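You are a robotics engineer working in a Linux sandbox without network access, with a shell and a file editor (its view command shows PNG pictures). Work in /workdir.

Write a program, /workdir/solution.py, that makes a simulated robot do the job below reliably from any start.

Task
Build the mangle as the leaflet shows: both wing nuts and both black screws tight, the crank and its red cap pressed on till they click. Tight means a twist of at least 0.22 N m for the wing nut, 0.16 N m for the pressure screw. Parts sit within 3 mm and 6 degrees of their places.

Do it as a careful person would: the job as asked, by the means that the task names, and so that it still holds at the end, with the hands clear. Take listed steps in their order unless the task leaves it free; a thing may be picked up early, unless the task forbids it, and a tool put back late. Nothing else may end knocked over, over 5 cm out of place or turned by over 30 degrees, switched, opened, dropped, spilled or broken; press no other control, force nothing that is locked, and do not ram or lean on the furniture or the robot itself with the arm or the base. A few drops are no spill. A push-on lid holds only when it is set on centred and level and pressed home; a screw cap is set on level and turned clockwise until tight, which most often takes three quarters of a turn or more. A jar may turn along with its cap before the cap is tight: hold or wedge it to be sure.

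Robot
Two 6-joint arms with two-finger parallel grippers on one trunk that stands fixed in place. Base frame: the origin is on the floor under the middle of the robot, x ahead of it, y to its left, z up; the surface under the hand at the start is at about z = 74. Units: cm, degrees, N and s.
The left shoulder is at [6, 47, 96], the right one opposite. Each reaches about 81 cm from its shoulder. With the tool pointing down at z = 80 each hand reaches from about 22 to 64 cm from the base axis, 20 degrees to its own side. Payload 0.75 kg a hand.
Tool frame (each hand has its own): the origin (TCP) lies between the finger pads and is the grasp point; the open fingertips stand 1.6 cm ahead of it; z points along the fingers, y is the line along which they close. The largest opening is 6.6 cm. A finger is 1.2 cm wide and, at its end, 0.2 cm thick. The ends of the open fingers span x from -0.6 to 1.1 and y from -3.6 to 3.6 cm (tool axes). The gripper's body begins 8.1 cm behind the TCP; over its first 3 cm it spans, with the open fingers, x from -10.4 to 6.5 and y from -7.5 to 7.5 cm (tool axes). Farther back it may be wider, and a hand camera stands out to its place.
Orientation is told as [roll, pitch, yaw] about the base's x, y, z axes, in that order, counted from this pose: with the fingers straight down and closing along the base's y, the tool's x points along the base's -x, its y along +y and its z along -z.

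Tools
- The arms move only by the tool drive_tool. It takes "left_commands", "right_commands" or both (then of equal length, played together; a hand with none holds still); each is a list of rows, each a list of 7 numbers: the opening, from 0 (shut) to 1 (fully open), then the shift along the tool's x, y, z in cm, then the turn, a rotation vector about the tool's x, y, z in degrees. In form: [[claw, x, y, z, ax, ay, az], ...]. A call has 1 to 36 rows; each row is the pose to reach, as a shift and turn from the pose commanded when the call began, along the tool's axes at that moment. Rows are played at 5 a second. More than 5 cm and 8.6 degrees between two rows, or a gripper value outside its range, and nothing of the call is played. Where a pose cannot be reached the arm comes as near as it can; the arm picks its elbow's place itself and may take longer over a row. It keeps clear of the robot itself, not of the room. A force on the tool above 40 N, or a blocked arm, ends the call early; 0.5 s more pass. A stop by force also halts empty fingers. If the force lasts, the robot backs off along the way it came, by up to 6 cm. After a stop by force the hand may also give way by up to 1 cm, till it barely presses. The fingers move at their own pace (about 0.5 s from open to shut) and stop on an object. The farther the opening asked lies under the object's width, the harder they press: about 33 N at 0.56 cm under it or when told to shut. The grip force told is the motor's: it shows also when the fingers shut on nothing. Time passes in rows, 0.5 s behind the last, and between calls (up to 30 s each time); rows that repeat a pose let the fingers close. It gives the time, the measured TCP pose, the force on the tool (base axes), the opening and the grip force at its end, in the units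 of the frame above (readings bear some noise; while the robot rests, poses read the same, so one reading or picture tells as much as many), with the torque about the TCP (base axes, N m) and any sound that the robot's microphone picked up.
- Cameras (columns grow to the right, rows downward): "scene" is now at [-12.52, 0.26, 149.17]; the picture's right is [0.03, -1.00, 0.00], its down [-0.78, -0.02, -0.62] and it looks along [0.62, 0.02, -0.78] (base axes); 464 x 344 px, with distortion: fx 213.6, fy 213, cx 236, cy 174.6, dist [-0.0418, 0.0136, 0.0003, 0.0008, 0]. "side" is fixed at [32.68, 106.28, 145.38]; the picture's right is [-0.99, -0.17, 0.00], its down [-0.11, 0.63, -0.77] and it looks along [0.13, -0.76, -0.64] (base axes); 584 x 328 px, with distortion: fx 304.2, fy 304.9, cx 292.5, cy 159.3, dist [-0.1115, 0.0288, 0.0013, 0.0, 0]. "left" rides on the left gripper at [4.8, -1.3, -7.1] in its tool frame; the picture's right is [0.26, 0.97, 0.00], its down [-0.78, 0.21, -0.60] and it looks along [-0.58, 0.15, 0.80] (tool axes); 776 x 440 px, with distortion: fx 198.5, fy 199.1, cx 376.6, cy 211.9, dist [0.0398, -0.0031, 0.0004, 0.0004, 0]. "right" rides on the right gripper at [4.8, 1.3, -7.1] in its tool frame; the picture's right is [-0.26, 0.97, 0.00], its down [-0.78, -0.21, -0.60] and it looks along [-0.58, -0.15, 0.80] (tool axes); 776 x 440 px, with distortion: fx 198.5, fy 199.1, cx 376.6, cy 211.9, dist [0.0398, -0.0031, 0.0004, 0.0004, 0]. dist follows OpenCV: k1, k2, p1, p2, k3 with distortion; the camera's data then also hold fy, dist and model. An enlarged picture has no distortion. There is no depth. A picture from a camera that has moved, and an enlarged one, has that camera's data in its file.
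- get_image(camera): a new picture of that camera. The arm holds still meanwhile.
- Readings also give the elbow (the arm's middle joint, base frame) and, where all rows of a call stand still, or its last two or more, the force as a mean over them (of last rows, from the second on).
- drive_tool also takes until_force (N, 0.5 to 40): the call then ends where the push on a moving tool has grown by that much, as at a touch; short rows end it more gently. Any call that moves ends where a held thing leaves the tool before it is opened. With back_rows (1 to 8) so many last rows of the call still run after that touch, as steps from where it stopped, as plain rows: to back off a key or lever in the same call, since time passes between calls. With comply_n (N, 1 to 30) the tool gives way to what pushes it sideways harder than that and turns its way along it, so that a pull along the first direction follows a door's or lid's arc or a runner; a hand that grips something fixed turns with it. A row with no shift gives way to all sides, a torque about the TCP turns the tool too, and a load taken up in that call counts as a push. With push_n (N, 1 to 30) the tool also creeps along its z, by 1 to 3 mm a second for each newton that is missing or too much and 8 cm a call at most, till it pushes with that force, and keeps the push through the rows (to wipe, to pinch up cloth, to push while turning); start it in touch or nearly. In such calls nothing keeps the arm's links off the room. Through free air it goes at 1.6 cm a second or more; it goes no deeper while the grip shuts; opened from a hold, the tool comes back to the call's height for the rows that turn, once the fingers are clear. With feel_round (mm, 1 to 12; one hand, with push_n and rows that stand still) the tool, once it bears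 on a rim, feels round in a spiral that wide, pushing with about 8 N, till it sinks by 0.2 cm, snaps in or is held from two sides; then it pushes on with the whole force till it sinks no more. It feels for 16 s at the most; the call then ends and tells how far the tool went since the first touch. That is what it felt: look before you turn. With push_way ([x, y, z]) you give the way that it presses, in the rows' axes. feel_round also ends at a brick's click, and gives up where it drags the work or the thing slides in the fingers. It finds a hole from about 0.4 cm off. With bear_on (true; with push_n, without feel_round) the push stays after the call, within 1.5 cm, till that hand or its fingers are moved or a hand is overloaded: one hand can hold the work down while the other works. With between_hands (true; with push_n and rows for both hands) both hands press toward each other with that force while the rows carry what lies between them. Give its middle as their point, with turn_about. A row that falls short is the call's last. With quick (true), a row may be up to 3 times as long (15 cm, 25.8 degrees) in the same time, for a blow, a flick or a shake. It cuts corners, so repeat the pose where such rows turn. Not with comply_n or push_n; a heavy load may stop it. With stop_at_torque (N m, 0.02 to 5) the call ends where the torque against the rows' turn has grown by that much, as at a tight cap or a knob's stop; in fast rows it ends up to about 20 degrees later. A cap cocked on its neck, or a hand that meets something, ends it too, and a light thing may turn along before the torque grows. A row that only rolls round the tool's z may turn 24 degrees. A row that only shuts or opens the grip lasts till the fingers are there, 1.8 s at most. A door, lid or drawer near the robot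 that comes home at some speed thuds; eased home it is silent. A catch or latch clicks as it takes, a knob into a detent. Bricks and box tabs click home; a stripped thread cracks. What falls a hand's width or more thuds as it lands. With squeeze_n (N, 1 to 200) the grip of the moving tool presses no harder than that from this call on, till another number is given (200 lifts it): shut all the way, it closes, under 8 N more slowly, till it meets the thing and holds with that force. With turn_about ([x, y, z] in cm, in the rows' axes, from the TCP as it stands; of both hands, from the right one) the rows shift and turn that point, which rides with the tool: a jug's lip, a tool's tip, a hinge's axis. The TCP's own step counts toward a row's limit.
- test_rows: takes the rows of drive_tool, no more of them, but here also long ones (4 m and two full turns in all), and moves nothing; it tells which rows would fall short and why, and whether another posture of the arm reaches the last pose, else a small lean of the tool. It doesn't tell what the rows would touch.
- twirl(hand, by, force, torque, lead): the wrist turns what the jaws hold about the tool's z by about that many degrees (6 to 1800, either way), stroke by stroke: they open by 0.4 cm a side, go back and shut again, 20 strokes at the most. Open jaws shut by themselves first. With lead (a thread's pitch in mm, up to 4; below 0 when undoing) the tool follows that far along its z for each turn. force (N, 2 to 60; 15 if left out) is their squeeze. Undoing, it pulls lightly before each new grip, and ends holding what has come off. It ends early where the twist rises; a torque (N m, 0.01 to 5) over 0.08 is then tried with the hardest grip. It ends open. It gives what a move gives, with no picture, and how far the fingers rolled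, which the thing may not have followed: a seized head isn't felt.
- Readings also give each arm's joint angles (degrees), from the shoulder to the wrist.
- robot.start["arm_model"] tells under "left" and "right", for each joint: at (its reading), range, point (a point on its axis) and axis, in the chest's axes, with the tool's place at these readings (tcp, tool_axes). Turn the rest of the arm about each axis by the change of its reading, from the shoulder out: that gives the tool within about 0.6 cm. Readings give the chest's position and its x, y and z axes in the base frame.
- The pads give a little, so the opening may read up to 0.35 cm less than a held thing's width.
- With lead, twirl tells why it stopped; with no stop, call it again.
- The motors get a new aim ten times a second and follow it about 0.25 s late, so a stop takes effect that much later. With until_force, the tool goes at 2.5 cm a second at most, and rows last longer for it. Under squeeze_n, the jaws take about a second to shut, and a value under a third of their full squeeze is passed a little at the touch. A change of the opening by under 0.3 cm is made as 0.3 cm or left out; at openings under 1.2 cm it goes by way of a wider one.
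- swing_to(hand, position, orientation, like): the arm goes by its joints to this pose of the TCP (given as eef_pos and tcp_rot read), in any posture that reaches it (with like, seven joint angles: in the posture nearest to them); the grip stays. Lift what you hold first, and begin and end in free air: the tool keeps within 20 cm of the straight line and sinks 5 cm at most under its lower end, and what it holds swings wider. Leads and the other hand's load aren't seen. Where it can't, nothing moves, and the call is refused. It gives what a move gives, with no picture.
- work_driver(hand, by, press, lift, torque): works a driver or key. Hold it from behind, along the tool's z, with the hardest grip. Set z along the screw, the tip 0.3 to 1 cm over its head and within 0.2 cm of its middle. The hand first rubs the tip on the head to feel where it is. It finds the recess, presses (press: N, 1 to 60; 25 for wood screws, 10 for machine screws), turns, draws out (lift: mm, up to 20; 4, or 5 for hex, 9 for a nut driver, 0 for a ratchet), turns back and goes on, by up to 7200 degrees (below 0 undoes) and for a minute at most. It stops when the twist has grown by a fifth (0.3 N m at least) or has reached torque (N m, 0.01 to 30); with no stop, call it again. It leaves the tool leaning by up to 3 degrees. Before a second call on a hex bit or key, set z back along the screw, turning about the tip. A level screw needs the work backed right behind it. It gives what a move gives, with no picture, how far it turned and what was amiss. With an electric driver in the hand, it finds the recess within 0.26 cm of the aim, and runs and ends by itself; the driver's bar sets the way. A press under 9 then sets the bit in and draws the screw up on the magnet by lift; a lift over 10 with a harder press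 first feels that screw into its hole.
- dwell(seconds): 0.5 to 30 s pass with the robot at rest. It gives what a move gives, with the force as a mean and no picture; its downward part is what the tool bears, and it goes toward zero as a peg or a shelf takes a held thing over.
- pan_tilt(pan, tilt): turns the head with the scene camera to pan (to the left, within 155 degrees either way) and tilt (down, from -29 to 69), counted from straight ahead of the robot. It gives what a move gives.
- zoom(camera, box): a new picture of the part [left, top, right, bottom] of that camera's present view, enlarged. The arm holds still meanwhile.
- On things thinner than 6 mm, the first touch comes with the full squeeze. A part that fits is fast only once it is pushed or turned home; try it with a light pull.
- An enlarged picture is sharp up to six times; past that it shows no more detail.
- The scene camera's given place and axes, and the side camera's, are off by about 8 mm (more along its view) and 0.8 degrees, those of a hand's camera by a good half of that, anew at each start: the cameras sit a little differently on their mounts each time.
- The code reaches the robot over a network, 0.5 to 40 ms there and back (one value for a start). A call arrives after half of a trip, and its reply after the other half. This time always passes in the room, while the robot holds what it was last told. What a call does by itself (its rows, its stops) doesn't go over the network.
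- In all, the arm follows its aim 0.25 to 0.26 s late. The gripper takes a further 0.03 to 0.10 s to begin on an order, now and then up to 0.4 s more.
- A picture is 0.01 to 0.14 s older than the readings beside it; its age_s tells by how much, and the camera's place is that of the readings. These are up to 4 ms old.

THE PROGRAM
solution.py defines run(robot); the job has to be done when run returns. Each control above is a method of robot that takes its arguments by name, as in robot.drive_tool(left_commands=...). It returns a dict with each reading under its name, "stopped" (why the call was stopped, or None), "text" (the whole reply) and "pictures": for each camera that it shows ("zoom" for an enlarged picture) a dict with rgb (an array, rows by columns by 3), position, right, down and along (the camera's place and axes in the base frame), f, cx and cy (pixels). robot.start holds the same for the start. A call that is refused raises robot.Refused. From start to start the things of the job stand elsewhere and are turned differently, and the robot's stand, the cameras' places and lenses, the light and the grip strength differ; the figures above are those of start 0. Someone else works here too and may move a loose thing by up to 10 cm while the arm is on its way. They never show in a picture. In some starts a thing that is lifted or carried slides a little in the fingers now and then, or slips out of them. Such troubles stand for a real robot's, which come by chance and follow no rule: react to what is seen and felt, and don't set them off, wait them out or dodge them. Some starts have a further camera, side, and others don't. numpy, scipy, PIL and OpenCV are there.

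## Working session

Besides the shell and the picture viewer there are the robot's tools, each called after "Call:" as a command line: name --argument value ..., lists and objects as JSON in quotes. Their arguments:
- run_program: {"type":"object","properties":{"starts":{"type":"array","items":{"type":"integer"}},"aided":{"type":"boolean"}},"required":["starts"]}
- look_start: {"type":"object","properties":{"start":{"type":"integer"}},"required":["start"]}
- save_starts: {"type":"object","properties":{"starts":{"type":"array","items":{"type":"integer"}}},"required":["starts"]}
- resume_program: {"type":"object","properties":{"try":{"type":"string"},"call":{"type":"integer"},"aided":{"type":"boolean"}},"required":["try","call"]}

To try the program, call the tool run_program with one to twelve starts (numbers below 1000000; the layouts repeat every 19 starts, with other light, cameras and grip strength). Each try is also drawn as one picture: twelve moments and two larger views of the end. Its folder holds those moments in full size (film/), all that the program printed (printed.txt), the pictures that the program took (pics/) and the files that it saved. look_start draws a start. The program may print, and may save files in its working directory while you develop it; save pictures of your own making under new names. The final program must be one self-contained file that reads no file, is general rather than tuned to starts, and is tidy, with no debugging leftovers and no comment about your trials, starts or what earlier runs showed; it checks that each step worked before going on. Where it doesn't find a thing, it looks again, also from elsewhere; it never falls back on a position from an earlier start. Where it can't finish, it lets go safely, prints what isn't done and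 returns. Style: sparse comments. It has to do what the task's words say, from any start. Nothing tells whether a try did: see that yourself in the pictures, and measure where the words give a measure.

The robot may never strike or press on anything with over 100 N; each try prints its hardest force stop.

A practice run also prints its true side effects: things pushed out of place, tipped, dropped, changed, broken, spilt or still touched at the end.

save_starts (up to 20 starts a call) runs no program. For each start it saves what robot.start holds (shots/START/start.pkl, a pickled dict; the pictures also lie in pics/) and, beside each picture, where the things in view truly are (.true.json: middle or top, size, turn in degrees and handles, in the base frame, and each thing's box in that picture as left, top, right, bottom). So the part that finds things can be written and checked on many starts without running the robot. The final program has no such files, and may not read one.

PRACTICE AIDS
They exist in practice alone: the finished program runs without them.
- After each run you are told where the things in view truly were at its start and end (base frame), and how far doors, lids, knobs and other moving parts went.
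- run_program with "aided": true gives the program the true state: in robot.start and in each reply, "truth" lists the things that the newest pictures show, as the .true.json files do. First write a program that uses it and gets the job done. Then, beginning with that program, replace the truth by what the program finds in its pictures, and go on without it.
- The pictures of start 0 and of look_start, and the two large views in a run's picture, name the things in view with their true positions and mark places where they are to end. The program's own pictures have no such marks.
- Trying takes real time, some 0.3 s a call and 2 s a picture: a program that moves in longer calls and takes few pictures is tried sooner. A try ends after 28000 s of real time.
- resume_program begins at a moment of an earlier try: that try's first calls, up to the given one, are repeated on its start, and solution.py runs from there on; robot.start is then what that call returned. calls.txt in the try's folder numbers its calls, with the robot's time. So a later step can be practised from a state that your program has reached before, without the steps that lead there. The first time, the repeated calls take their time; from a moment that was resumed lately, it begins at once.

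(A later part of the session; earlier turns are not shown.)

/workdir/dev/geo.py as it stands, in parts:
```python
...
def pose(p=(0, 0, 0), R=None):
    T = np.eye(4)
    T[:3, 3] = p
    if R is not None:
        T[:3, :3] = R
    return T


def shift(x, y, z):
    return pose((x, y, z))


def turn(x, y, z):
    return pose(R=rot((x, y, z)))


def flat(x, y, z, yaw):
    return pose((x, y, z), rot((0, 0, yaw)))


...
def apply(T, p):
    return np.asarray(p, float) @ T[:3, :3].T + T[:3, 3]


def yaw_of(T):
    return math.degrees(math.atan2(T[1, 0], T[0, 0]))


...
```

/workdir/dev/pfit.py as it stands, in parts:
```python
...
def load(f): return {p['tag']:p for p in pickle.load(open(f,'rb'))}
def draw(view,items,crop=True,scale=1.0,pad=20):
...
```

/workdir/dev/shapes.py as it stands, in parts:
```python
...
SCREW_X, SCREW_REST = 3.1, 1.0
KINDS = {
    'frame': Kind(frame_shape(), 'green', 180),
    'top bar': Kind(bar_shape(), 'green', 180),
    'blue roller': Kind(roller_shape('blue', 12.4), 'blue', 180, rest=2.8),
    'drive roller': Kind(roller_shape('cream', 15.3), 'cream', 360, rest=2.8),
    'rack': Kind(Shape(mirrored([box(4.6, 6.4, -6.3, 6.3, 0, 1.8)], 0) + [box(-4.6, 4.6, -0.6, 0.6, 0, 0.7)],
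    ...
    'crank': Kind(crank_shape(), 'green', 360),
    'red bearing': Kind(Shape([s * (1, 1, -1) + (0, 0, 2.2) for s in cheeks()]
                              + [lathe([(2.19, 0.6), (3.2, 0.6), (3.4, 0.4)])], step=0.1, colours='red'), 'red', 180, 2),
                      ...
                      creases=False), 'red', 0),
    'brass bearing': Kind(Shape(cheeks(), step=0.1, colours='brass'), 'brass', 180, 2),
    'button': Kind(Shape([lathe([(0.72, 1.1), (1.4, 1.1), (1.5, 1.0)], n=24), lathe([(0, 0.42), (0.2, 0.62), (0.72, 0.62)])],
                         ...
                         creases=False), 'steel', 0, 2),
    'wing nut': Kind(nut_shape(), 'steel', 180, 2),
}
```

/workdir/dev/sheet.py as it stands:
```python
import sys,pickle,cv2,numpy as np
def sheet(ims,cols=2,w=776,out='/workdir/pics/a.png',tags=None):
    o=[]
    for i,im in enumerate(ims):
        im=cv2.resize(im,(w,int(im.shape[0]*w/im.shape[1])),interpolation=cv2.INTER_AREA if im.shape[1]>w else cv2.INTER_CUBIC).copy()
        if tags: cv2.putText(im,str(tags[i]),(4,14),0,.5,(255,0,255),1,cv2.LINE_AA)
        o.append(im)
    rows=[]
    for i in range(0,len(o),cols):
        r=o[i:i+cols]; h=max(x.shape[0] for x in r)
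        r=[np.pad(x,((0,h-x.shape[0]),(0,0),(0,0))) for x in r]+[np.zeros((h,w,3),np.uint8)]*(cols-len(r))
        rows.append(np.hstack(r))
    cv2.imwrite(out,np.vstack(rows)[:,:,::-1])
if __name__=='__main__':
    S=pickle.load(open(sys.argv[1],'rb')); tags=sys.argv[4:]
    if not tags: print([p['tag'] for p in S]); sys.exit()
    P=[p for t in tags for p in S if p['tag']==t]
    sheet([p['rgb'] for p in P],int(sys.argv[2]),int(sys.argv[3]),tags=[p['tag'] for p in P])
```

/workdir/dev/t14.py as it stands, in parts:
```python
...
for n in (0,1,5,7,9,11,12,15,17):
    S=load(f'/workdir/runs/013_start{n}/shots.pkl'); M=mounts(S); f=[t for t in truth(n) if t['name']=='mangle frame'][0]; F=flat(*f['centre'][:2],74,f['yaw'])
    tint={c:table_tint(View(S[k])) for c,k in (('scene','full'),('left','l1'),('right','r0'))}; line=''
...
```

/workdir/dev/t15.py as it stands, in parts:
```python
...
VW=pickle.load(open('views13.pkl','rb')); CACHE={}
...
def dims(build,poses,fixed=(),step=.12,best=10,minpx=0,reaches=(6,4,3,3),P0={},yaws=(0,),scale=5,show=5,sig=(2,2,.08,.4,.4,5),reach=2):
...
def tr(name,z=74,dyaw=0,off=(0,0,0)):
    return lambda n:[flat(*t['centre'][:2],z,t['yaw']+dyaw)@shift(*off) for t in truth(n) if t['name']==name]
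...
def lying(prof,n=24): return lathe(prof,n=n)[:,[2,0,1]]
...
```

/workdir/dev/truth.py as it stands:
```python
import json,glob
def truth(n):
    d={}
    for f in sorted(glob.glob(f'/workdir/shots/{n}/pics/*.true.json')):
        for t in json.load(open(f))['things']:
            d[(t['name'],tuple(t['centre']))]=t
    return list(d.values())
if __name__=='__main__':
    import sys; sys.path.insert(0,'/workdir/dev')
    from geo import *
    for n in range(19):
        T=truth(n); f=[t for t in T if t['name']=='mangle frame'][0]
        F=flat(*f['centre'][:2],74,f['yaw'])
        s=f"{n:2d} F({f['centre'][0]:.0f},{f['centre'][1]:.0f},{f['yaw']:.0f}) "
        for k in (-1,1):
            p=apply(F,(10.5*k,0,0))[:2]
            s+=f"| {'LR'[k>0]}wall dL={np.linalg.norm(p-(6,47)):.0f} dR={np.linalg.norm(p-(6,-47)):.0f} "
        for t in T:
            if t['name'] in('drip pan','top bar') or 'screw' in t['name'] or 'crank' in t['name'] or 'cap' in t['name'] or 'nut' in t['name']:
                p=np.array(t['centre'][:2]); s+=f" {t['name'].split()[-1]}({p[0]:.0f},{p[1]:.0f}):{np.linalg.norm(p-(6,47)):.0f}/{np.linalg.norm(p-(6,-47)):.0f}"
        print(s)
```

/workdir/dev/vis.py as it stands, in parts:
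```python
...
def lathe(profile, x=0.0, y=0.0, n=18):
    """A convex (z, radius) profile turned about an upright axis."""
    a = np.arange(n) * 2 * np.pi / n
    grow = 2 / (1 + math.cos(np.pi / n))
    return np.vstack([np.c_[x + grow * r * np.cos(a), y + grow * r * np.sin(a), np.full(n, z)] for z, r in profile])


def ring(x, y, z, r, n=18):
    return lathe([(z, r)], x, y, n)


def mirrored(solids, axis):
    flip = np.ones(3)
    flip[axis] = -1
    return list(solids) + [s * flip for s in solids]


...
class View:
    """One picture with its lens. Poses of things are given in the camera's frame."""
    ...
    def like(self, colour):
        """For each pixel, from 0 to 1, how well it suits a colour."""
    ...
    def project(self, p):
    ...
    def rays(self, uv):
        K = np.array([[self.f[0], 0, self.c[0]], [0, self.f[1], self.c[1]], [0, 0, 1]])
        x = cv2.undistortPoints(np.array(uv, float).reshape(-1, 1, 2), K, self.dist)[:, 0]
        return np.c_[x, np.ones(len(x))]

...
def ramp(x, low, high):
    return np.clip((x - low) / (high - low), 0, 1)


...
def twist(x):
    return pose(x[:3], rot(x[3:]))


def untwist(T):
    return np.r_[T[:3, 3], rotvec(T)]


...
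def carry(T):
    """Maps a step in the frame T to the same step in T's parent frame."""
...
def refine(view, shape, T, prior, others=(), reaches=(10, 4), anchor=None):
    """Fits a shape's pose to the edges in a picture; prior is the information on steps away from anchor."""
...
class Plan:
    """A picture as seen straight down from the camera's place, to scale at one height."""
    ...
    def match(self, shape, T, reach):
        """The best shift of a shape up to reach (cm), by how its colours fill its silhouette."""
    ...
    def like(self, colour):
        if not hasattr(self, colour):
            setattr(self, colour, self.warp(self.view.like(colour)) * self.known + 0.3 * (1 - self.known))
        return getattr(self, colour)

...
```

View /workdir/pics/a.png

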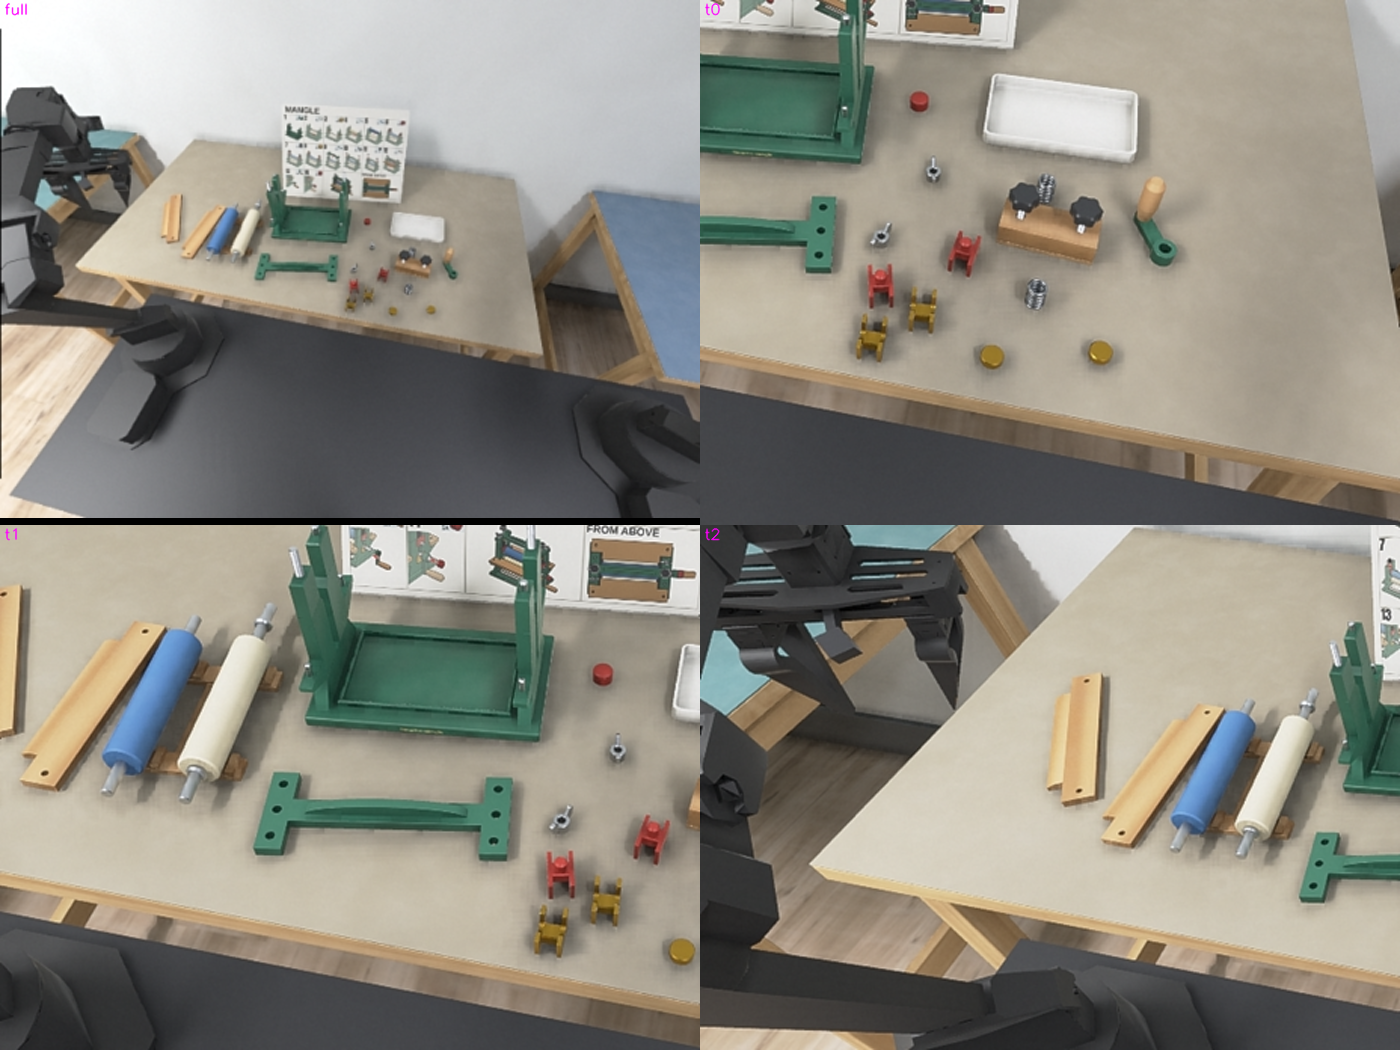

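```bash
cd /workdir/dev; cat > world.py <<'E'
from shapes import *

# ---------------------------------------------------------------- what is where

TABLE = 74.0
SLOP = np.diag([0.05, 0.05, 0.05, 0.1, 0.1, 0.1]) ** 2


class Trouble(Exception):
    pass


class Mark:
    """A place on the table where a thing has lain still."""

    def __init__(self, T):
        self.T = T


class Thing:
    """A thing lies at a mark, sits at a place in another thing, or is in a hand."""

    def __init__(self, name, T):
        self.name, self.kind = name, KINDS[name]
        self.shape = self.kind.shape
        self.lay(T)

    def lay(self, T):
        self.mark, self.host, self.seat = Mark(T), None, None

    def attach(self, host, seat):
        self.mark, self.host, self.seat = None, host, seat

    @property
    def T(self):
        return self.mark.T if self.host is None else self.host.T @ self.seat

    def within(self, other):
        return self is other or isinstance(self.host, Thing) and self.host.within(other)

    def carried_by(self, arm):
        return self.host is arm or isinstance(self.host, Thing) and self.host.carried_by(arm)


class Head:
    """The scene camera, with the error of its mount."""
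    sigmas = np.array([0.8, 0.8, 1.2, 0.8, 0.8, 0.8])

    def __init__(self):
        self.errors, self.doubt = np.zeros(6), np.diag(self.sigmas ** 2)

    def forward(self, told):
        return told @ twist(self.errors)

    def rates(self, told):
        return np.eye(6)


class Sight:
    """A picture, the rig that bore the camera, and the camera's pose on that rig."""

    def __init__(self, view, rig, q, lens, screens=()):
        self.view, self.rig, self.q, self.lens, self.screens = view, rig, q, lens, list(screens)

    @property
    def camera(self):
        return self.rig.forward(self.q) @ self.lens


def levelled(T, height):
    return flat(T[0, 3], T[1, 3], height, yaw_of(T))


def stitch(whole, tiles, scale=8.0, low=(16, -58), high=(94, 104)):
    """Joins pictures taken from one point into one that looks straight down."""
    eye = whole.told[:3, 3]
    w, h = round((high[1] - low[1]) * scale), round((high[0] - low[0]) * scale)
    v, u = np.mgrid[:h, :w].reshape(2, -1)
    points = np.c_[high[0] - v / scale, high[1] - u / scale, np.full(w * h, TABLE)]
    total, weights, base = np.zeros((h, w, 3), np.float32), np.full((h, w, 1), 1e-9, np.float32), None
    for view in [whole] + tiles:
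        uv = view.project(apply(inv(view.told), points)).reshape(h, w, 2).astype(np.float32)
        image = cv2.remap(view.rgb, uv, None, cv2.INTER_CUBIC).astype(np.float32)
        edge = np.minimum(uv, np.float32((view.w - 1, view.h - 1)) - uv).min(2)
        weight = ramp(edge, 2, 30)[..., None] ** 2
        if base is None:
            base, weight = image, weight * 1e-3
        else:
            fair = (edge > 8) & (base.min(2) > 70) & (np.maximum(base, image).max(2) < 240)
            if fair.sum() > 500:
                image *= np.median(base[fair] / (image[fair] + 0.5), axis=0)
        total += weight * image
        weights += weight
    return dict(rgb=np.clip(total / weights, 0, 255).astype(np.uint8), f=scale * (eye[2] - TABLE), position=eye,
                cx=(high[1] - eye[1]) * scale + 0.5, cy=(high[0] - eye[0]) * scale + 0.5, right=-EY, down=-EX, along=-EZ)


def table_tint(view, camera):
    """The table's colour in a picture, or None if little of the table is in it."""
    uv = np.mgrid[0:view.w:4, 0:view.h:4].reshape(2, -1).T
    d = view.rays(uv) @ camera[:3, :3].T
    p = camera[:3, 3] + d * ((TABLE - camera[2, 3]) / d[:, 2:])
    uv = uv[(d[:, 2] < 0) & (p[:, 0] > 27) & (p[:, 0] < 62) & (p[:, 1] > -30) & (p[:, 1] < 70)]
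    chroma, light = view.chroma[uv[:, 1], uv[:, 0]], view.light[uv[:, 1], uv[:, 0]]
    return np.median(chroma[light > np.median(light)], axis=0) if len(uv) > 300 else None


class World:
    def __init__(self):
        self.things, self.sightings = [], []
        self.head = Head()
        self.top = None

    def all(self, name):
        return [t for t in self.things if t.name == name]

    @property
    def frame(self):
        return self.all('frame')[0]

    def screens(self, sight, skip=()):
        """All that may stand between a camera and a thing, in the camera's frame."""
        back = inv(sight.camera)
        return sight.screens + [(t.shape, back @ t.T) for t in self.things if t not in skip and t.name != 'pan']

    def outline_table(self, sight):
        plan = Plan(sight.view, sight.camera, (50, 22), np.array([34, 82]), TABLE, 2)
        mask = cv2.morphologyEx((plan.like('table') > 0.5).astype(np.uint8), cv2.MORPH_OPEN, np.ones((5, 5)))
        _, labels, stats, _ = cv2.connectedComponentsWithStats(mask)
        points = np.argwhere(labels == 1 + stats[1:, 4].argmax())[:, ::-1] / plan.scale + plan.corner
        self.top = ConvexHull(points).equations

    def inland(self, points):
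        """How far points lie inside the table's edge."""
        return -(np.atleast_2d(points)[:, :2] @ self.top[:, :2].T + self.top[:, 2]).max(1)

    def leeway(self, sight, X, shift_sigma, yaw_sigma):
        """What is known beforehand of a thing that lies on the table at X in the camera's frame."""
        A = carry(inv(sight.lens @ X))
        J = sight.rig.rates(sight.q)
        up = carry(pose(R=(sight.camera @ X)[:3, :3].T))
        loose = up @ np.diag([shift_sigma, shift_sigma, 0.06, 0.2, 0.2, yaw_sigma]) ** 2 @ up.T
        return np.linalg.inv(A @ (J @ sight.rig.doubt @ J.T + SLOP) @ A.T + loose)

    def polish(self, sight, kind, T, others, spread_cm=0.6):
        """Fits the edges of a thing that lies near T."""
        X = inv(sight.camera) @ T
        prior = self.leeway(sight, X, spread_cm, 6 if kind.period else 0.5)
        reach = int(np.clip(spread_cm * sight.view.f[0] / apply(X, kind.shape.middle)[2], 4, 24))
        return refine(sight.view, kind.shape, X, prior, others, (reach, max(3, reach // 2), 3))

    def find(self, sight, kind, middle, half, skip=(), yaws=None, rests=None):
        """The likeliest thing of a kind in a stretch of table: its score and its fit."""
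        others, camera = self.screens(sight, skip), sight.camera
        shape, half = kind.shape, np.broadcast_to(half, 2).astype(float)
        found = []
        for rest in [shift(0, 0, kind.rest)] if rests is None else rests:
            upright = rest[2, 2] > 0.99
            period = kind.period if upright else 360
            step = 30 if kind.size < 2.5 else 15 if kind.size < 6 else 8
            angles = np.arange(0, max(period, 1), step) if yaws is None or not period else yaws
            centre = apply(rest, shape.middle)
            plan = Plan(sight.view, camera, middle, half + 1.5 * kind.size + 3, TABLE + centre[2],
                        8 if kind.size < 6 else 3, others)
            mass = cv2.GaussianBlur(plan.like(kind.colour) * plan.known, (0, 0), 0.4 * kind.size * plan.scale)
            cells = np.ceil(half / 7).astype(int)
            for cell in np.ndindex(*cells):
                at = middle[:2] + half * ((2 * np.array(cell) + 1) / cells - 1)
                reach = (half / cells).max()
                a, b = (np.maximum((at + k * reach - plan.corner) * plan.scale, 0).astype(int) for k in (-1, 1))
                if mass[a[1]:b[1] + 1, a[0]:b[0] + 1].max() < 0.1:
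                    continue
                poses = [flat(*at, TABLE, yaw) @ shift(-centre[0], -centre[1], 0) @ rest for yaw in angles]
                tries = sorted((plan.match(shape, T, reach) for T in poses), key=lambda m: -m[0])
                found += [(*m, plan, step if period else 0) for m in tries[:3] if self.inland(m[1][:3, 3])[0] > 0]
        best = (0.0, None)
        for _, T, plan, step in sorted(found, key=lambda m: -m[0])[:5]:
            poses = [pose(T[:3, 3], rot((0, 0, a * step)) @ T[:3, :3]) for a in ((-0.33, 0, 0.33) if step else (0,))]
            fill, T = max((plan.match(shape, P, 0.3 * kind.size + 0.5) for P in poses), key=lambda m: m[0])
            fit = self.polish(sight, kind, T, others, 0.3 + 0.03 * kind.size)
            fit.fill = fill
            score = math.sqrt(max(fill, 0) * fit.score)
            if score > best[0]:
                best = (score, fit)
        return best

    def note(self, sight, thing, fit):
        """Records a sighting of a thing on the table, and betters the calibration with all sightings."""
        X = sight.lens @ fit.T
        A = carry(inv(X))
        ray = np.r_[inv(fit.T)[:3, 3], 0, 0, 0] * (0.002 + 0.015 / thing.kind.size)
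        cover = np.linalg.inv(fit.info / 6 + np.eye(6) * 1e-3) + A @ SLOP @ A.T + np.outer(ray, ray)
        self.sightings.append((sight.rig, sight.q, X, A, np.linalg.inv(cover), thing.mark))

    def calibrate(self, rounds=2):
        rigs, marks = ({id(s[k]): s[k] for s in self.sightings} for k in (0, 5))
        sizes = [len(r.sigmas) for r in rigs.values()] + [3] * len(marks)
        where = {key: np.arange(a, a + n) for key, a, n in zip([*rigs, *marks], np.cumsum([0] + sizes), sizes)}
        for _ in range(rounds):
            H, g = np.eye(sum(sizes)) * 1e-3, np.zeros(sum(sizes))
            for key, rig in rigs.items():
                H[where[key], where[key]] += 1 / rig.sigmas ** 2
                g[where[key]] -= rig.errors / rig.sigmas ** 2
            for rig, q, X, A, W, mark in self.sightings:
                r = untwist(inv(mark.T) @ rig.forward(q) @ X)
                across = carry(pose(R=mark.T[:3, :3].T))[:, [0, 1, 5]]
                J, i = np.c_[A @ rig.rates(q), -across], np.r_[where[id(rig)], where[id(mark)]]
                JW = J.T @ W / math.sqrt(1 + r @ W @ r / 16)
                H[np.ix_(i, i)] += JW @ J
                g[i] -= JW @ r
            doubt = np.linalg.inv(H)
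            x = doubt @ g
            for key, rig in rigs.items():
                rig.errors, rig.doubt = rig.errors + x[where[key]], doubt[np.ix_(where[key], where[key])]
            for key, mark in marks.items():
                dx, dy, yaw = x[where[key]]
                mark.T = pose(mark.T[:3, 3] + (dx, dy, 0), rot((0, 0, yaw)) @ mark.T[:3, :3])

    def take_stock(self, sight, middle=np.array([48.0, 22.0]), half=(26, 72)):
        """Finds the things that are not yet known."""
        for group in (['frame'], ['top bar'], ['blue roller'], ['drive roller'], ['board'], ['pan'], ['block'], ['crank'],
                      ['red bearing'], ['cap'], ['brass bearing'], ['button'], ['spring', 'wing nut']):
            while True:
                names = [n for n in group if len(self.all(n)) < KINDS[n].count]
                tries = [(*self.find(sight, KINDS[n], middle, half), n) for n in names]
                score, fit, name = max(tries, key=lambda t: t[0], default=(0, None, None))
                if score < 0.3:
                    break
                self.add(sight, name, fit).score = (score, fit.fill, fit.score)

    def add(self, sight, name, fit):
        T = levelled(sight.camera @ fit.T, TABLE + KINDS[name].rest)
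        if name == 'frame' and T[0, 1] < 0:
            T, fit.T, fit.info = T @ turn(0, 0, 180), fit.T @ turn(0, 0, 180), carry(turn(0, 0, 180)) @ fit.info @ carry(turn(0, 0, 180))
        thing = Thing(name, T)
        self.things.append(thing)
        self.note(sight, thing, fit)
        if name == 'block':
            for k in (1, -1):
                self.things.append(Thing('screw', T))
                self.things[-1].attach(thing, shift(k * SCREW_X, 0, SCREW_REST))
        if name == 'drive roller' and self.all('blue roller'):
            self.things.append(Thing('rack', levelled(pose((T + self.all('blue roller')[0].T)[:3, 3] / 2, T[:3, :3]), TABLE)))
        return thing
E
cat > t16.py <<'E'
from pfit import *
from world import *
from truth import truth
A=[]; OUT={}
for n in map(int,sys.argv[1:]):
    S=load(f'/workdir/runs/013_start{n}/shots.pkl'); t0=time.time()
    whole=View(S['full']); tint=table_tint(whole,whole.told)
    v=View(stitch(whole,[View(S[k]) for k in ('t0','t1','t2')]),tint); W=World(); s=Sight(v,W.head,whole.told,inv(whole.told)@v.told)
    W.outline_table(s); t1=time.time(); W.take_stock(s); W.calibrate()
    print(n,round(t1-t0,1),round(time.time()-t1,1),len(W.things),' '.join(f"{t.name.replace(' ','')[:6]}:{t.score[1]:.2f}/{t.score[2]:.2f}" for t in W.things if hasattr(t,'score')))
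    im=draw(v,[(t.shape,inv(s.camera)@t.T,()) for t in W.things],False)
    for t in W.things: cv2.putText(im,t.name,tuple(v.project(apply(inv(s.camera),t.T[:3,3]))[0].astype(int)+(8,14)),0,.4,(0,0,0),1,cv2.LINE_AA)
    A.append(im); OUT[n]=[(t.name,t.T) for t in W.things]
sheet(A[:2],1,1296); pickle.dump(OUT,open('found13.pkl','wb'))
E
python t16.py 9 7
```

```text
9 0.6 7.6 23 frame:0.85/0.48 topbar:0.84/0.76 bluero:0.65/0.70 driver:0.61/0.22 board:0.90/0.69 board:0.83/0.68 pan:0.50/0.66 block:0.82/0.61 crank:0.80/0.67 redbea:0.80/0.56 redbea:0.79/0.54 cap:0.83/0.97 brassb:0.58/0.44 brassb:0.57/0.40 button:0.73/0.91 button:0.73/0.94 spring:0.84/0.52 spring:0.64/0.59 wingnu:0.64/0.44 wingnu:0.66/0.32
7 0.6 7.2 23 frame:0.85/0.52 topbar:0.87/0.78 bluero:0.67/0.73 driver:0.55/0.20 board:0.89/0.76 board:0.90/0.69 pan:0.51/0.67 block:0.82/0.57 crank:0.79/0.69 redbea:0.85/0.59 redbea:0.82/0.58 cap:0.94/0.97 brassb:0.68/0.52 brassb:0.61/0.44 button:0.82/0.93 button:0.83/0.91 spring:0.85/0.72 spring:0.87/0.66 wingnu:0.70/0.45 wingnu:0.63/0.46
```

View /workdir/pics/a.png

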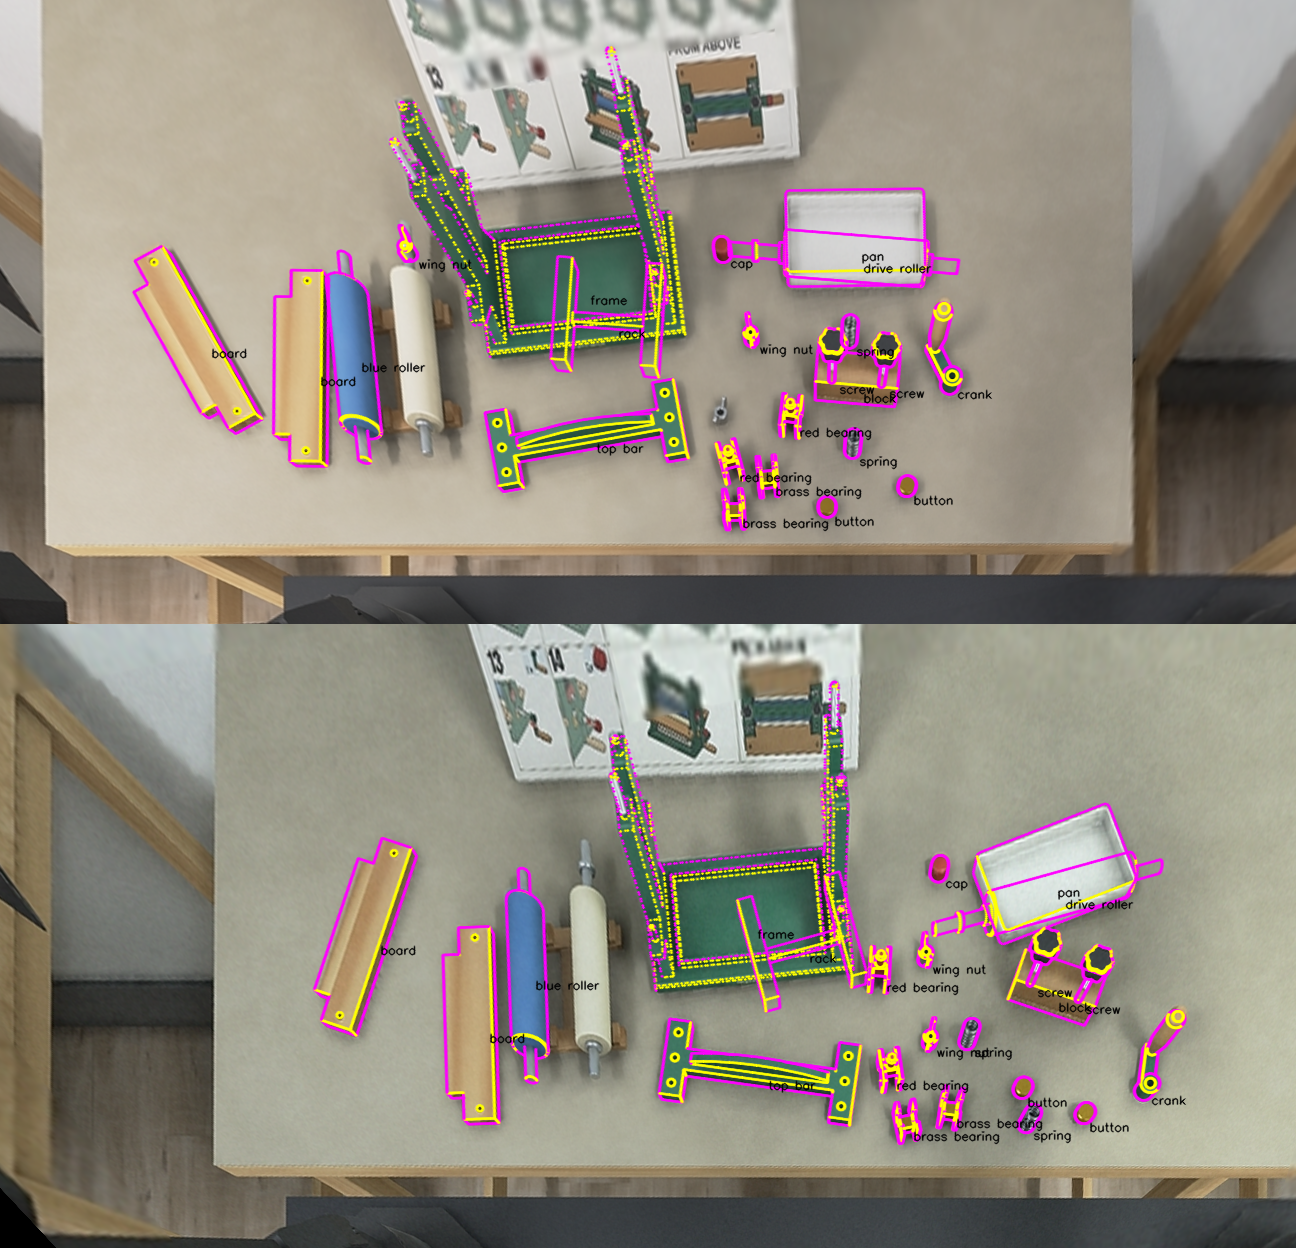

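```bash
cd /workdir/dev; python - <<'E'
s=open('world.py').read()
s=s.replace(" if t not in skip and t.name != 'pan']"," if t not in skip]")
s=s.replace("""(['frame'], ['top bar'], ['blue roller'], ['drive roller'], ['board'], ['pan'], ['block'], ['crank'],""","""(['frame'], ['top bar'], ['blue roller'], ['pan'], ['drive roller'], ['board'], ['block'], ['crank'],""")
s=s.replace("""                tries = [(*self.find(sight, KINDS[n], middle, half), n) for n in names]
""","""                tries = [(*self.find(sight, KINDS[n], middle, half), n) for n in names]
                for blue in self.all('blue roller') if names == ['drive roller'] else []:
                    yaws = yaw_of(blue.T) + np.array([0, 180])
                    tries = [(*self.find(sight, KINDS[names[0]], apply(blue.T, (0, k * 7.5, 0)), 2, yaws=yaws), names[0])
                             for k in (1, -1)]
""")
s=s.replace("""                tries = [(*self.find(sight, KINDS[n], middle, half), n) for n in names]
                for blue""","""                tries = [(*self.find(sight, KINDS[n], middle, half), n) for n in names if n != 'drive roller']
                for blue""")
open('world.py','w').write(s)
E
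python t16.py 0 1 5 7 9 11 12 15 17
cat > t17.py <<'E'
from t15 import *
FO=pickle.load(open('found13.pkl','rb'))
def fo(name,dz=0): return lambda n:[T@shift(0,0,dz) for k,T in FO[n] if k==name]
def knob(R,ri,z0,z1,c):
    lobe=np.array([(k*(x-d),j*y,z) for z,d in((z0,0),(z1-c,0),(z1,c)) for x,y in ((R,0.12),(R-.13,.36),(ri*.866,ri*.5)) for k in(1,-1) for j in(1,-1)])
    return [apply(turn(0,0,60*k),lobe) for k in range(3)]
def block_b(x=5,y=1.9,h=3,z0=5.5,s=.38,d=3.1,z1=6.8,R=1.5):
    return [box(-x,x,-y,y,0,h)]+[lathe([(h,s),(z0,s)],k*d,0,12) for k in(1,-1)]+[lathe([(z0,R),(z1,R)],k*d,0,18) for k in(1,-1)],[],dict(colours=['wood','steel','steel','black','black'])
def screw_b(R=1.6,ri=1.36,z0=5.5,z1=6.8,c=.12,s=.38):
    return knob(R,ri,z0,z1,c)+[lathe([(3.1,s),(z0,s)],n=12)],[],dict(colours=['black']*3+['steel'])
def crank_b(r=1.15,h=1.5,ri=.61,L=4.5,w=.76,t=.85,r0=.62,r1=1.0,z1=2.5,z2=5.8,z3=6.2,r3=.6,e=5.2):
    return [lathe([(0,r),(h,r)],n=24),box(0,e,-w,w,0,t),lathe([(t,r0),(z1,r1),(z2,r1),(z3,r3)],L,0,24)],[ring(0,0,h+.001,ri)],dict(colours=['green','green','wood'])
def cap_b(r=1.05,h=1.4,z1=1.0,z2=1.25,r2=.98,r3=.8):
    return [lathe([(0,r),(z1,r),(z2,r2),(h,r3)],n=24)],[],dict(colours='red',creases=False)
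def cream_b(r=2,l=8.5,c=.1,s=.6,e=12.4,e2=15.3,c0=11.9,c1=12.4,cr=.9,sr=.9,se=9.2):
    return [lying([(-l,r-c),(c-l,r),(l-c,r),(l,r-c)]),lying([(-e,s),(e2,s)],16),lying([(c0,cr),(c1,cr)],16),lying([(-se,sr),(se,sr)],16)],[],dict(colours=['cream','steel','steel','steel'])
def rack_b(a=4.6,b=6.4,y=6.3,h=1.8,w=.6,hs=.7):
    return mirrored([box(a,b,-y,y,0,h)],0)+[box(-a,a,-w,w,0,hs)],[],dict(colours='wood')
def bar_b(x=11.8,xi=9.2,y=4.6,h=1.2,w=1.3,rw=.5,rz=2.6,rx=8.4,r=.45,rm=.45,sy=3.1,z0=1.65,z1=2.2,z2=2.52,hx=10.5):
    rib=np.array([(a*k,b,c) for k in(1,-1) for b in(rw,-rw) for a,c in((rx,h),(rx,z0),(5.5,z1),(2.5,z2),(.1,rz))])
    return mirrored([box(xi,x,-y,y,0,h)],0)+[box(-xi,xi,-w,w,0,h),rib],[ring(k*hx,j*sy,h+.001,r if j else rm,12) for k in(1,-1) for j in(-1,0,1)],dict(colours='green')
A=dims(block_b,fo('block'),best=16,reach=3,scale=8,show=4)
A+=dims(screw_b,fo('screw',-1),best=16,yaws=range(0,60,10),reach=2,scale=8,show=4,step=.08)
A+=dims(crank_b,fo('crank'),best=16,reach=3,scale=8,show=4,step=.08)
A+=dims(cap_b,fo('cap'),best=16,reach=3,scale=8,show=2,step=.05)
A+=dims(cream_b,tr('drive roller',76.8,90,(-1.45,0,0)),step=.1,show=2,best=16,fixed=('e','e2'))
for k in list(VW):
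    if k[1][0]=='r': del VW[k]
A+=dims(bar_b,tr('top bar'),step=.15,show=4,best=16)
sheet(A,4,390)
E
python t17.py | cut -c1-330
```

```text
0 0.7 6.2 23 frame:0.84/0.49 topbar:0.86/0.76 bluero:0.69/0.70 pan:0.92/0.67 driver:0.64/0.68 board:0.89/0.74 board:0.90/0.71 block:0.81/0.57 crank:0.78/0.64 redbea:0.83/0.56 redbea:0.81/0.56 cap:0.92/0.96 brassb:0.61/0.39 brassb:0.57/0.39 button:0.75/0.90 button:0.77/0.85 spring:0.85/0.67 spring:0.66/0.56 wingnu:0.64/0.45 wingnu:0.69/0.38
1 0.6 5.9 23 frame:0.88/0.51 topbar:0.86/0.80 bluero:0.64/0.72 pan:0.91/0.65 driver:0.54/0.71 board:0.89/0.76 board:0.84/0.70 block:0.83/0.61 crank:0.80/0.64 redbea:0.85/0.59 redbea:0.84/0.59 cap:0.93/0.97 brassb:0.62/0.48 brassb:0.65/0.48 button:0.78/0.92 button:0.77/0.91 spring:0.83/0.66 spring:0.79/0.65 wingnu:0.59/0.44 wingnu:0.61/0.32
5 0.6 6.0 23 frame:0.82/0.53 topbar:0.81/0.76 bluero:0.62/0.72 pan:0.84/0.64 driver:0.56/0.71 board:0.87/0.76 board:0.82/0.70 block:0.81/0.56 crank:0.81/0.71 redbea:0.83/0.57 redbea:0.79/0.55 cap:0.88/0.95 brassb:0.55/0.39 brassb:0.53/0.36 button:0.72/0.91 button:0.73/0.88 spring:0.78/0.61 spring:0.60/0.70 wingnu:0.65/0.45 wingnu:0.59/0.39
7 0.6 6.3 23 frame:0.85/0.52 topbar:0.87/0.78 bluero:0.67/0.73 pan:0.88/0.67 driver:0.58/0.73 board:0.89/0.76 board:0.90/0.69 block:0.82/0.57 crank:0.79/0.69 redbea:0.85/0.59 redbea:0.82/0.58 cap:0.94/0.97 brassb:0.68/0.52 brassb:0.61/0.44 button:0.82/0.93 button:0.83/0.91 spring:0.85/0.72 spring:0.87/0.66 wingnu:0.70/0.45 wingnu:0.63/0.46
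9 0.7 6.5 23 frame:0.85/0.48 topbar:0.84/0.76 bluero:0.65/0.70 pan:0.89/0.71 driver:0.48/0.69 board:0.90/0.69 board:0.83/0.68 block:0.82/0.61 crank:0.80/0.67 redbea:0.80/0.56 redbea:0.79/0.54 cap:0.90/0.97 brassb:0.58/0.44 brassb:0.57/0.40 button:0.73/0.91 button:0.73/0.94 spring:0.84/0.52 spring:0.64/0.59 wingnu:0.64/0.44 wingnu:0.56/0.39
11 0.6 5.5 23 frame:0.89/0.54 topbar:0.84/0.79 bluero:0.65/0.70 pan:0.90/0.66 driver:0.38/0.72 board:0.86/0.72 board:0.85/0.68 block:0.76/0.54 crank:0.73/0.70 redbea:0.80/0.59 redbea:0.80/0.57 cap:0.91/0.97 brassb:0.62/0.50 brassb:0.60/0.45 button:0.77/0.95 button:0.77/0.94 spring:0.79/0.69 spring:0.82/0.67 wingnu:0.64/0.43 wingnu:0.64/0.41
12 0.6 6.5 23 frame:0.83/0.46 topbar:0.81/0.75 bluero:0.63/0.72 pan:0.85/0.66 driver:0.54/0.70 board:0.86/0.73 board:0.86/0.72 block:0.82/0.53 crank:0.82/0.67 redbea:0.81/0.59 redbea:0.81/0.54 cap:0.90/0.96 brassb:0.57/0.40 brassb:0.55/0.39 button:0.68/0.92 button:0.66/0.91 spring:0.77/0.63 spring:0.77/0.56 wingnu:0.66/0.50 wingnu:0.65/0.41
15 0.6 6.5 23 frame:0.87/0.53 topbar:0.84/0.80 bluero:0.65/0.70 pan:0.89/0.64 driver:0.60/0.72 board:0.61/0.57 board:0.61/0.20 block:0.81/0.63 crank:0.80/0.65 redbea:0.84/0.60 redbea:0.80/0.59 cap:0.93/0.97 brassb:0.59/0.47 brassb:0.58/0.45 button:0.79/0.92 button:0.78/0.92 spring:0.77/0.61 spring:0.79/0.56 wingnu:0.57/0.49 wingnu:0.59/0.36
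17 0.6 5.9 23 frame:0.86/0.49 topbar:0.79/0.77 bluero:0.61/0.68 pan:0.89/0.70 driver:0.48/0.25 board:0.76/0.66 board:0.63/0.61 block:0.81/0.54 crank:0.79/0.66 redbea:0.78/0.53 redbea:0.76/0.53 cap:0.88/0.96 brassb:0.54/0.40 brassb:0.53/0.35 button:0.72/0.87 button:0.70/0.88 spring:0.81/0.57 spring:0.82/0.55 wingnu:0.64/0.43 wingnu:0.65/0.41
block_b 5l3z:0.17/0.83 9r0z:0.71/0.59 5r0z:0.72/0.60 12r1z:0.67/0.52 5r1z:0.67/0.52 7r1z:0.68/0.51 1r0z:0.71/0.56 0r1z:0.65/0.50 0r0z:0.71/0.57 1r1z:0.65/0.49 12r0z:0.70/0.57 7r0z:0.73/0.57 9r1z:0.56/0.46 11r0z:0.61/0.48 15r0z:0.59/0.48 1t0:0.76/0.70
x=5.00, y=2.00, h=2.95, z0=6.20, s=0.47, d=3.07, z1=6.24, R=1.53  firm [0.76 0.6  0.6  0.59 0.59 0.57 0.59 0.59 0.6  0.58 0.58 0.59 0.56 0.56 0.53 0.6 ]
screw_b 5r0z:0.73/0.57 0l3:0.15/0.93 9r0z:0.75/0.56 0r1z:0.76/0.47 1r1z:0.77/0.45 0r1z:0.76/0.46 5r1z:0.75/0.44 0r0z:0.70/0.51 12r1z:0.74/0.45 0r0z:0.72/0.50 9r0z:0.77/0.49 12r0z:0.68/0.50 12l3z:0.27/0.64 7r0z:0.73/0.50 7r1z:0.71/0.44 9r1z:0.76/0.41
R=1.56, ri=1.28, z0=5.58?, z1=6.54?, c=-0.01, s=0.43  firm [0.62 0.63 0.61 0.62 0.61 0.57 0.58 0.61 0.55 0.6  0.58 0.61 0.61 0.62 0.56 0.56]
crank_b 0r0z:0.74/0.64 12r0z:0.79/0.60 7r0z:0.81/0.56 9r0z:0.83/0.56 5r0z:0.75/0.52 1r0z:0.79/0.54 11t0:0.74/0.65 0r0:0.73/0.63 15t0:0.79/0.61 17t0:0.79/0.61 5t0:0.80/0.66 1r1:0.80/0.63 7t0:0.81/0.64 9t0:0.79/0.62 0t0:0.78/0.60 12r0:0.78/0.61
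r=1.17, h=1.51, ri=0.60, L=4.64, w=0.77, t=0.91, r0=0.65, r1=1.02, z1=3.10?, z2=6.19, z3=6.20?, r3=0.60?, e=5.19  firm [0.63 0.69 0.67 0.7  0.62 0.62 0.67 0.63 0.64 0.63 0.69 0.69 0.68 0.67 0.63 0.65]
cap_b 15r1z:0.93/0.94 1r1z:0.92/0.95 0r1z:0.91/0.94 12r1z:0.91/0.93 17r1z:0.92/0.94 7r1z:0.92/0.95 11r1z:0.90/0.96 9r1z:0.90/0.96 5r1z:0.92/0.95 1r0z:0.91/0.96 15r0z:0.92/0.95 0r0z:0.90/0.96 12r0z:0.88/0.95 17r0z:0.90/0.96 7r0z:0.89/0.97 11r0z:0.89/0.97
r=1.05, h=1.42?, z1=1.19, z2=1.25, r2=1.03, r3=0.80?  firm [0.79 0.79 0.79 0.79 0.79 0.79 0.79 0.79 0.79 0.79 0.79 0.8  0.79 0.79 0.79 0.79]
cream_b 15l1z:0.54/0.77 17l1z:0.67/0.73 7l1z:0.60/0.72 5l1z:0.69/0.70 12l1z:0.79/0.70 5l2z:0.37/0.76 7l2z:0.46/0.75 12l2z:0.58/0.68 5l0z:0.33/0.68 15l3z:0.65/0.67 9l2z:0.44/0.65 1l2z:0.51/0.64 11l1:0.43/0.80 17l2z:0.49/0.63 11l2z:0.38/0.61 9l1:0.51/0.77
r=2.00, l=8.49, c=0.01, s=0.49, c0=11.85, c1=12.48, cr=0.83, sr=1.02, se=8.88  firm [0.67 0.7  0.7  0.68 0.67 0.66 0.66 0.6  0.67 0.64 0.59 0.58 0.71 0.56 0.56 0.7 ]
bar_b 5l2z:0.75/0.70 17l2z:0.79/0.71 1l2z:0.87/0.68 0l2z:0.81/0.67 9l2z:0.81/0.63 15l2z:0.86/0.64 12l2z:0.78/0.64 7l2z:0.87/0.60 11t1:0.87/0.77 1t1:0.88/0.77 15t1:0.87/0.77 7t1:0.88/0.75 17t1:0.86/0.74 0t1:0.86/0.73 9t1:0.87/0.75 5t1:0.87/0.73
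x=11.78, xi=9.21, y=4.59, h=1.06, w=1.29, rw=0.50, rz=2.47, rx=7.77, r=0.43, rm=0.43, sy=3.10, z0=1.53, z1=2.17, z2=2.39, hx=10.51  firm [0.71 0.65 0.68 0.64 0.6  0.62 0.6  0.58 0.7  0.71 0.71 0.7  0.68 0.69 0.7  0.68]
```

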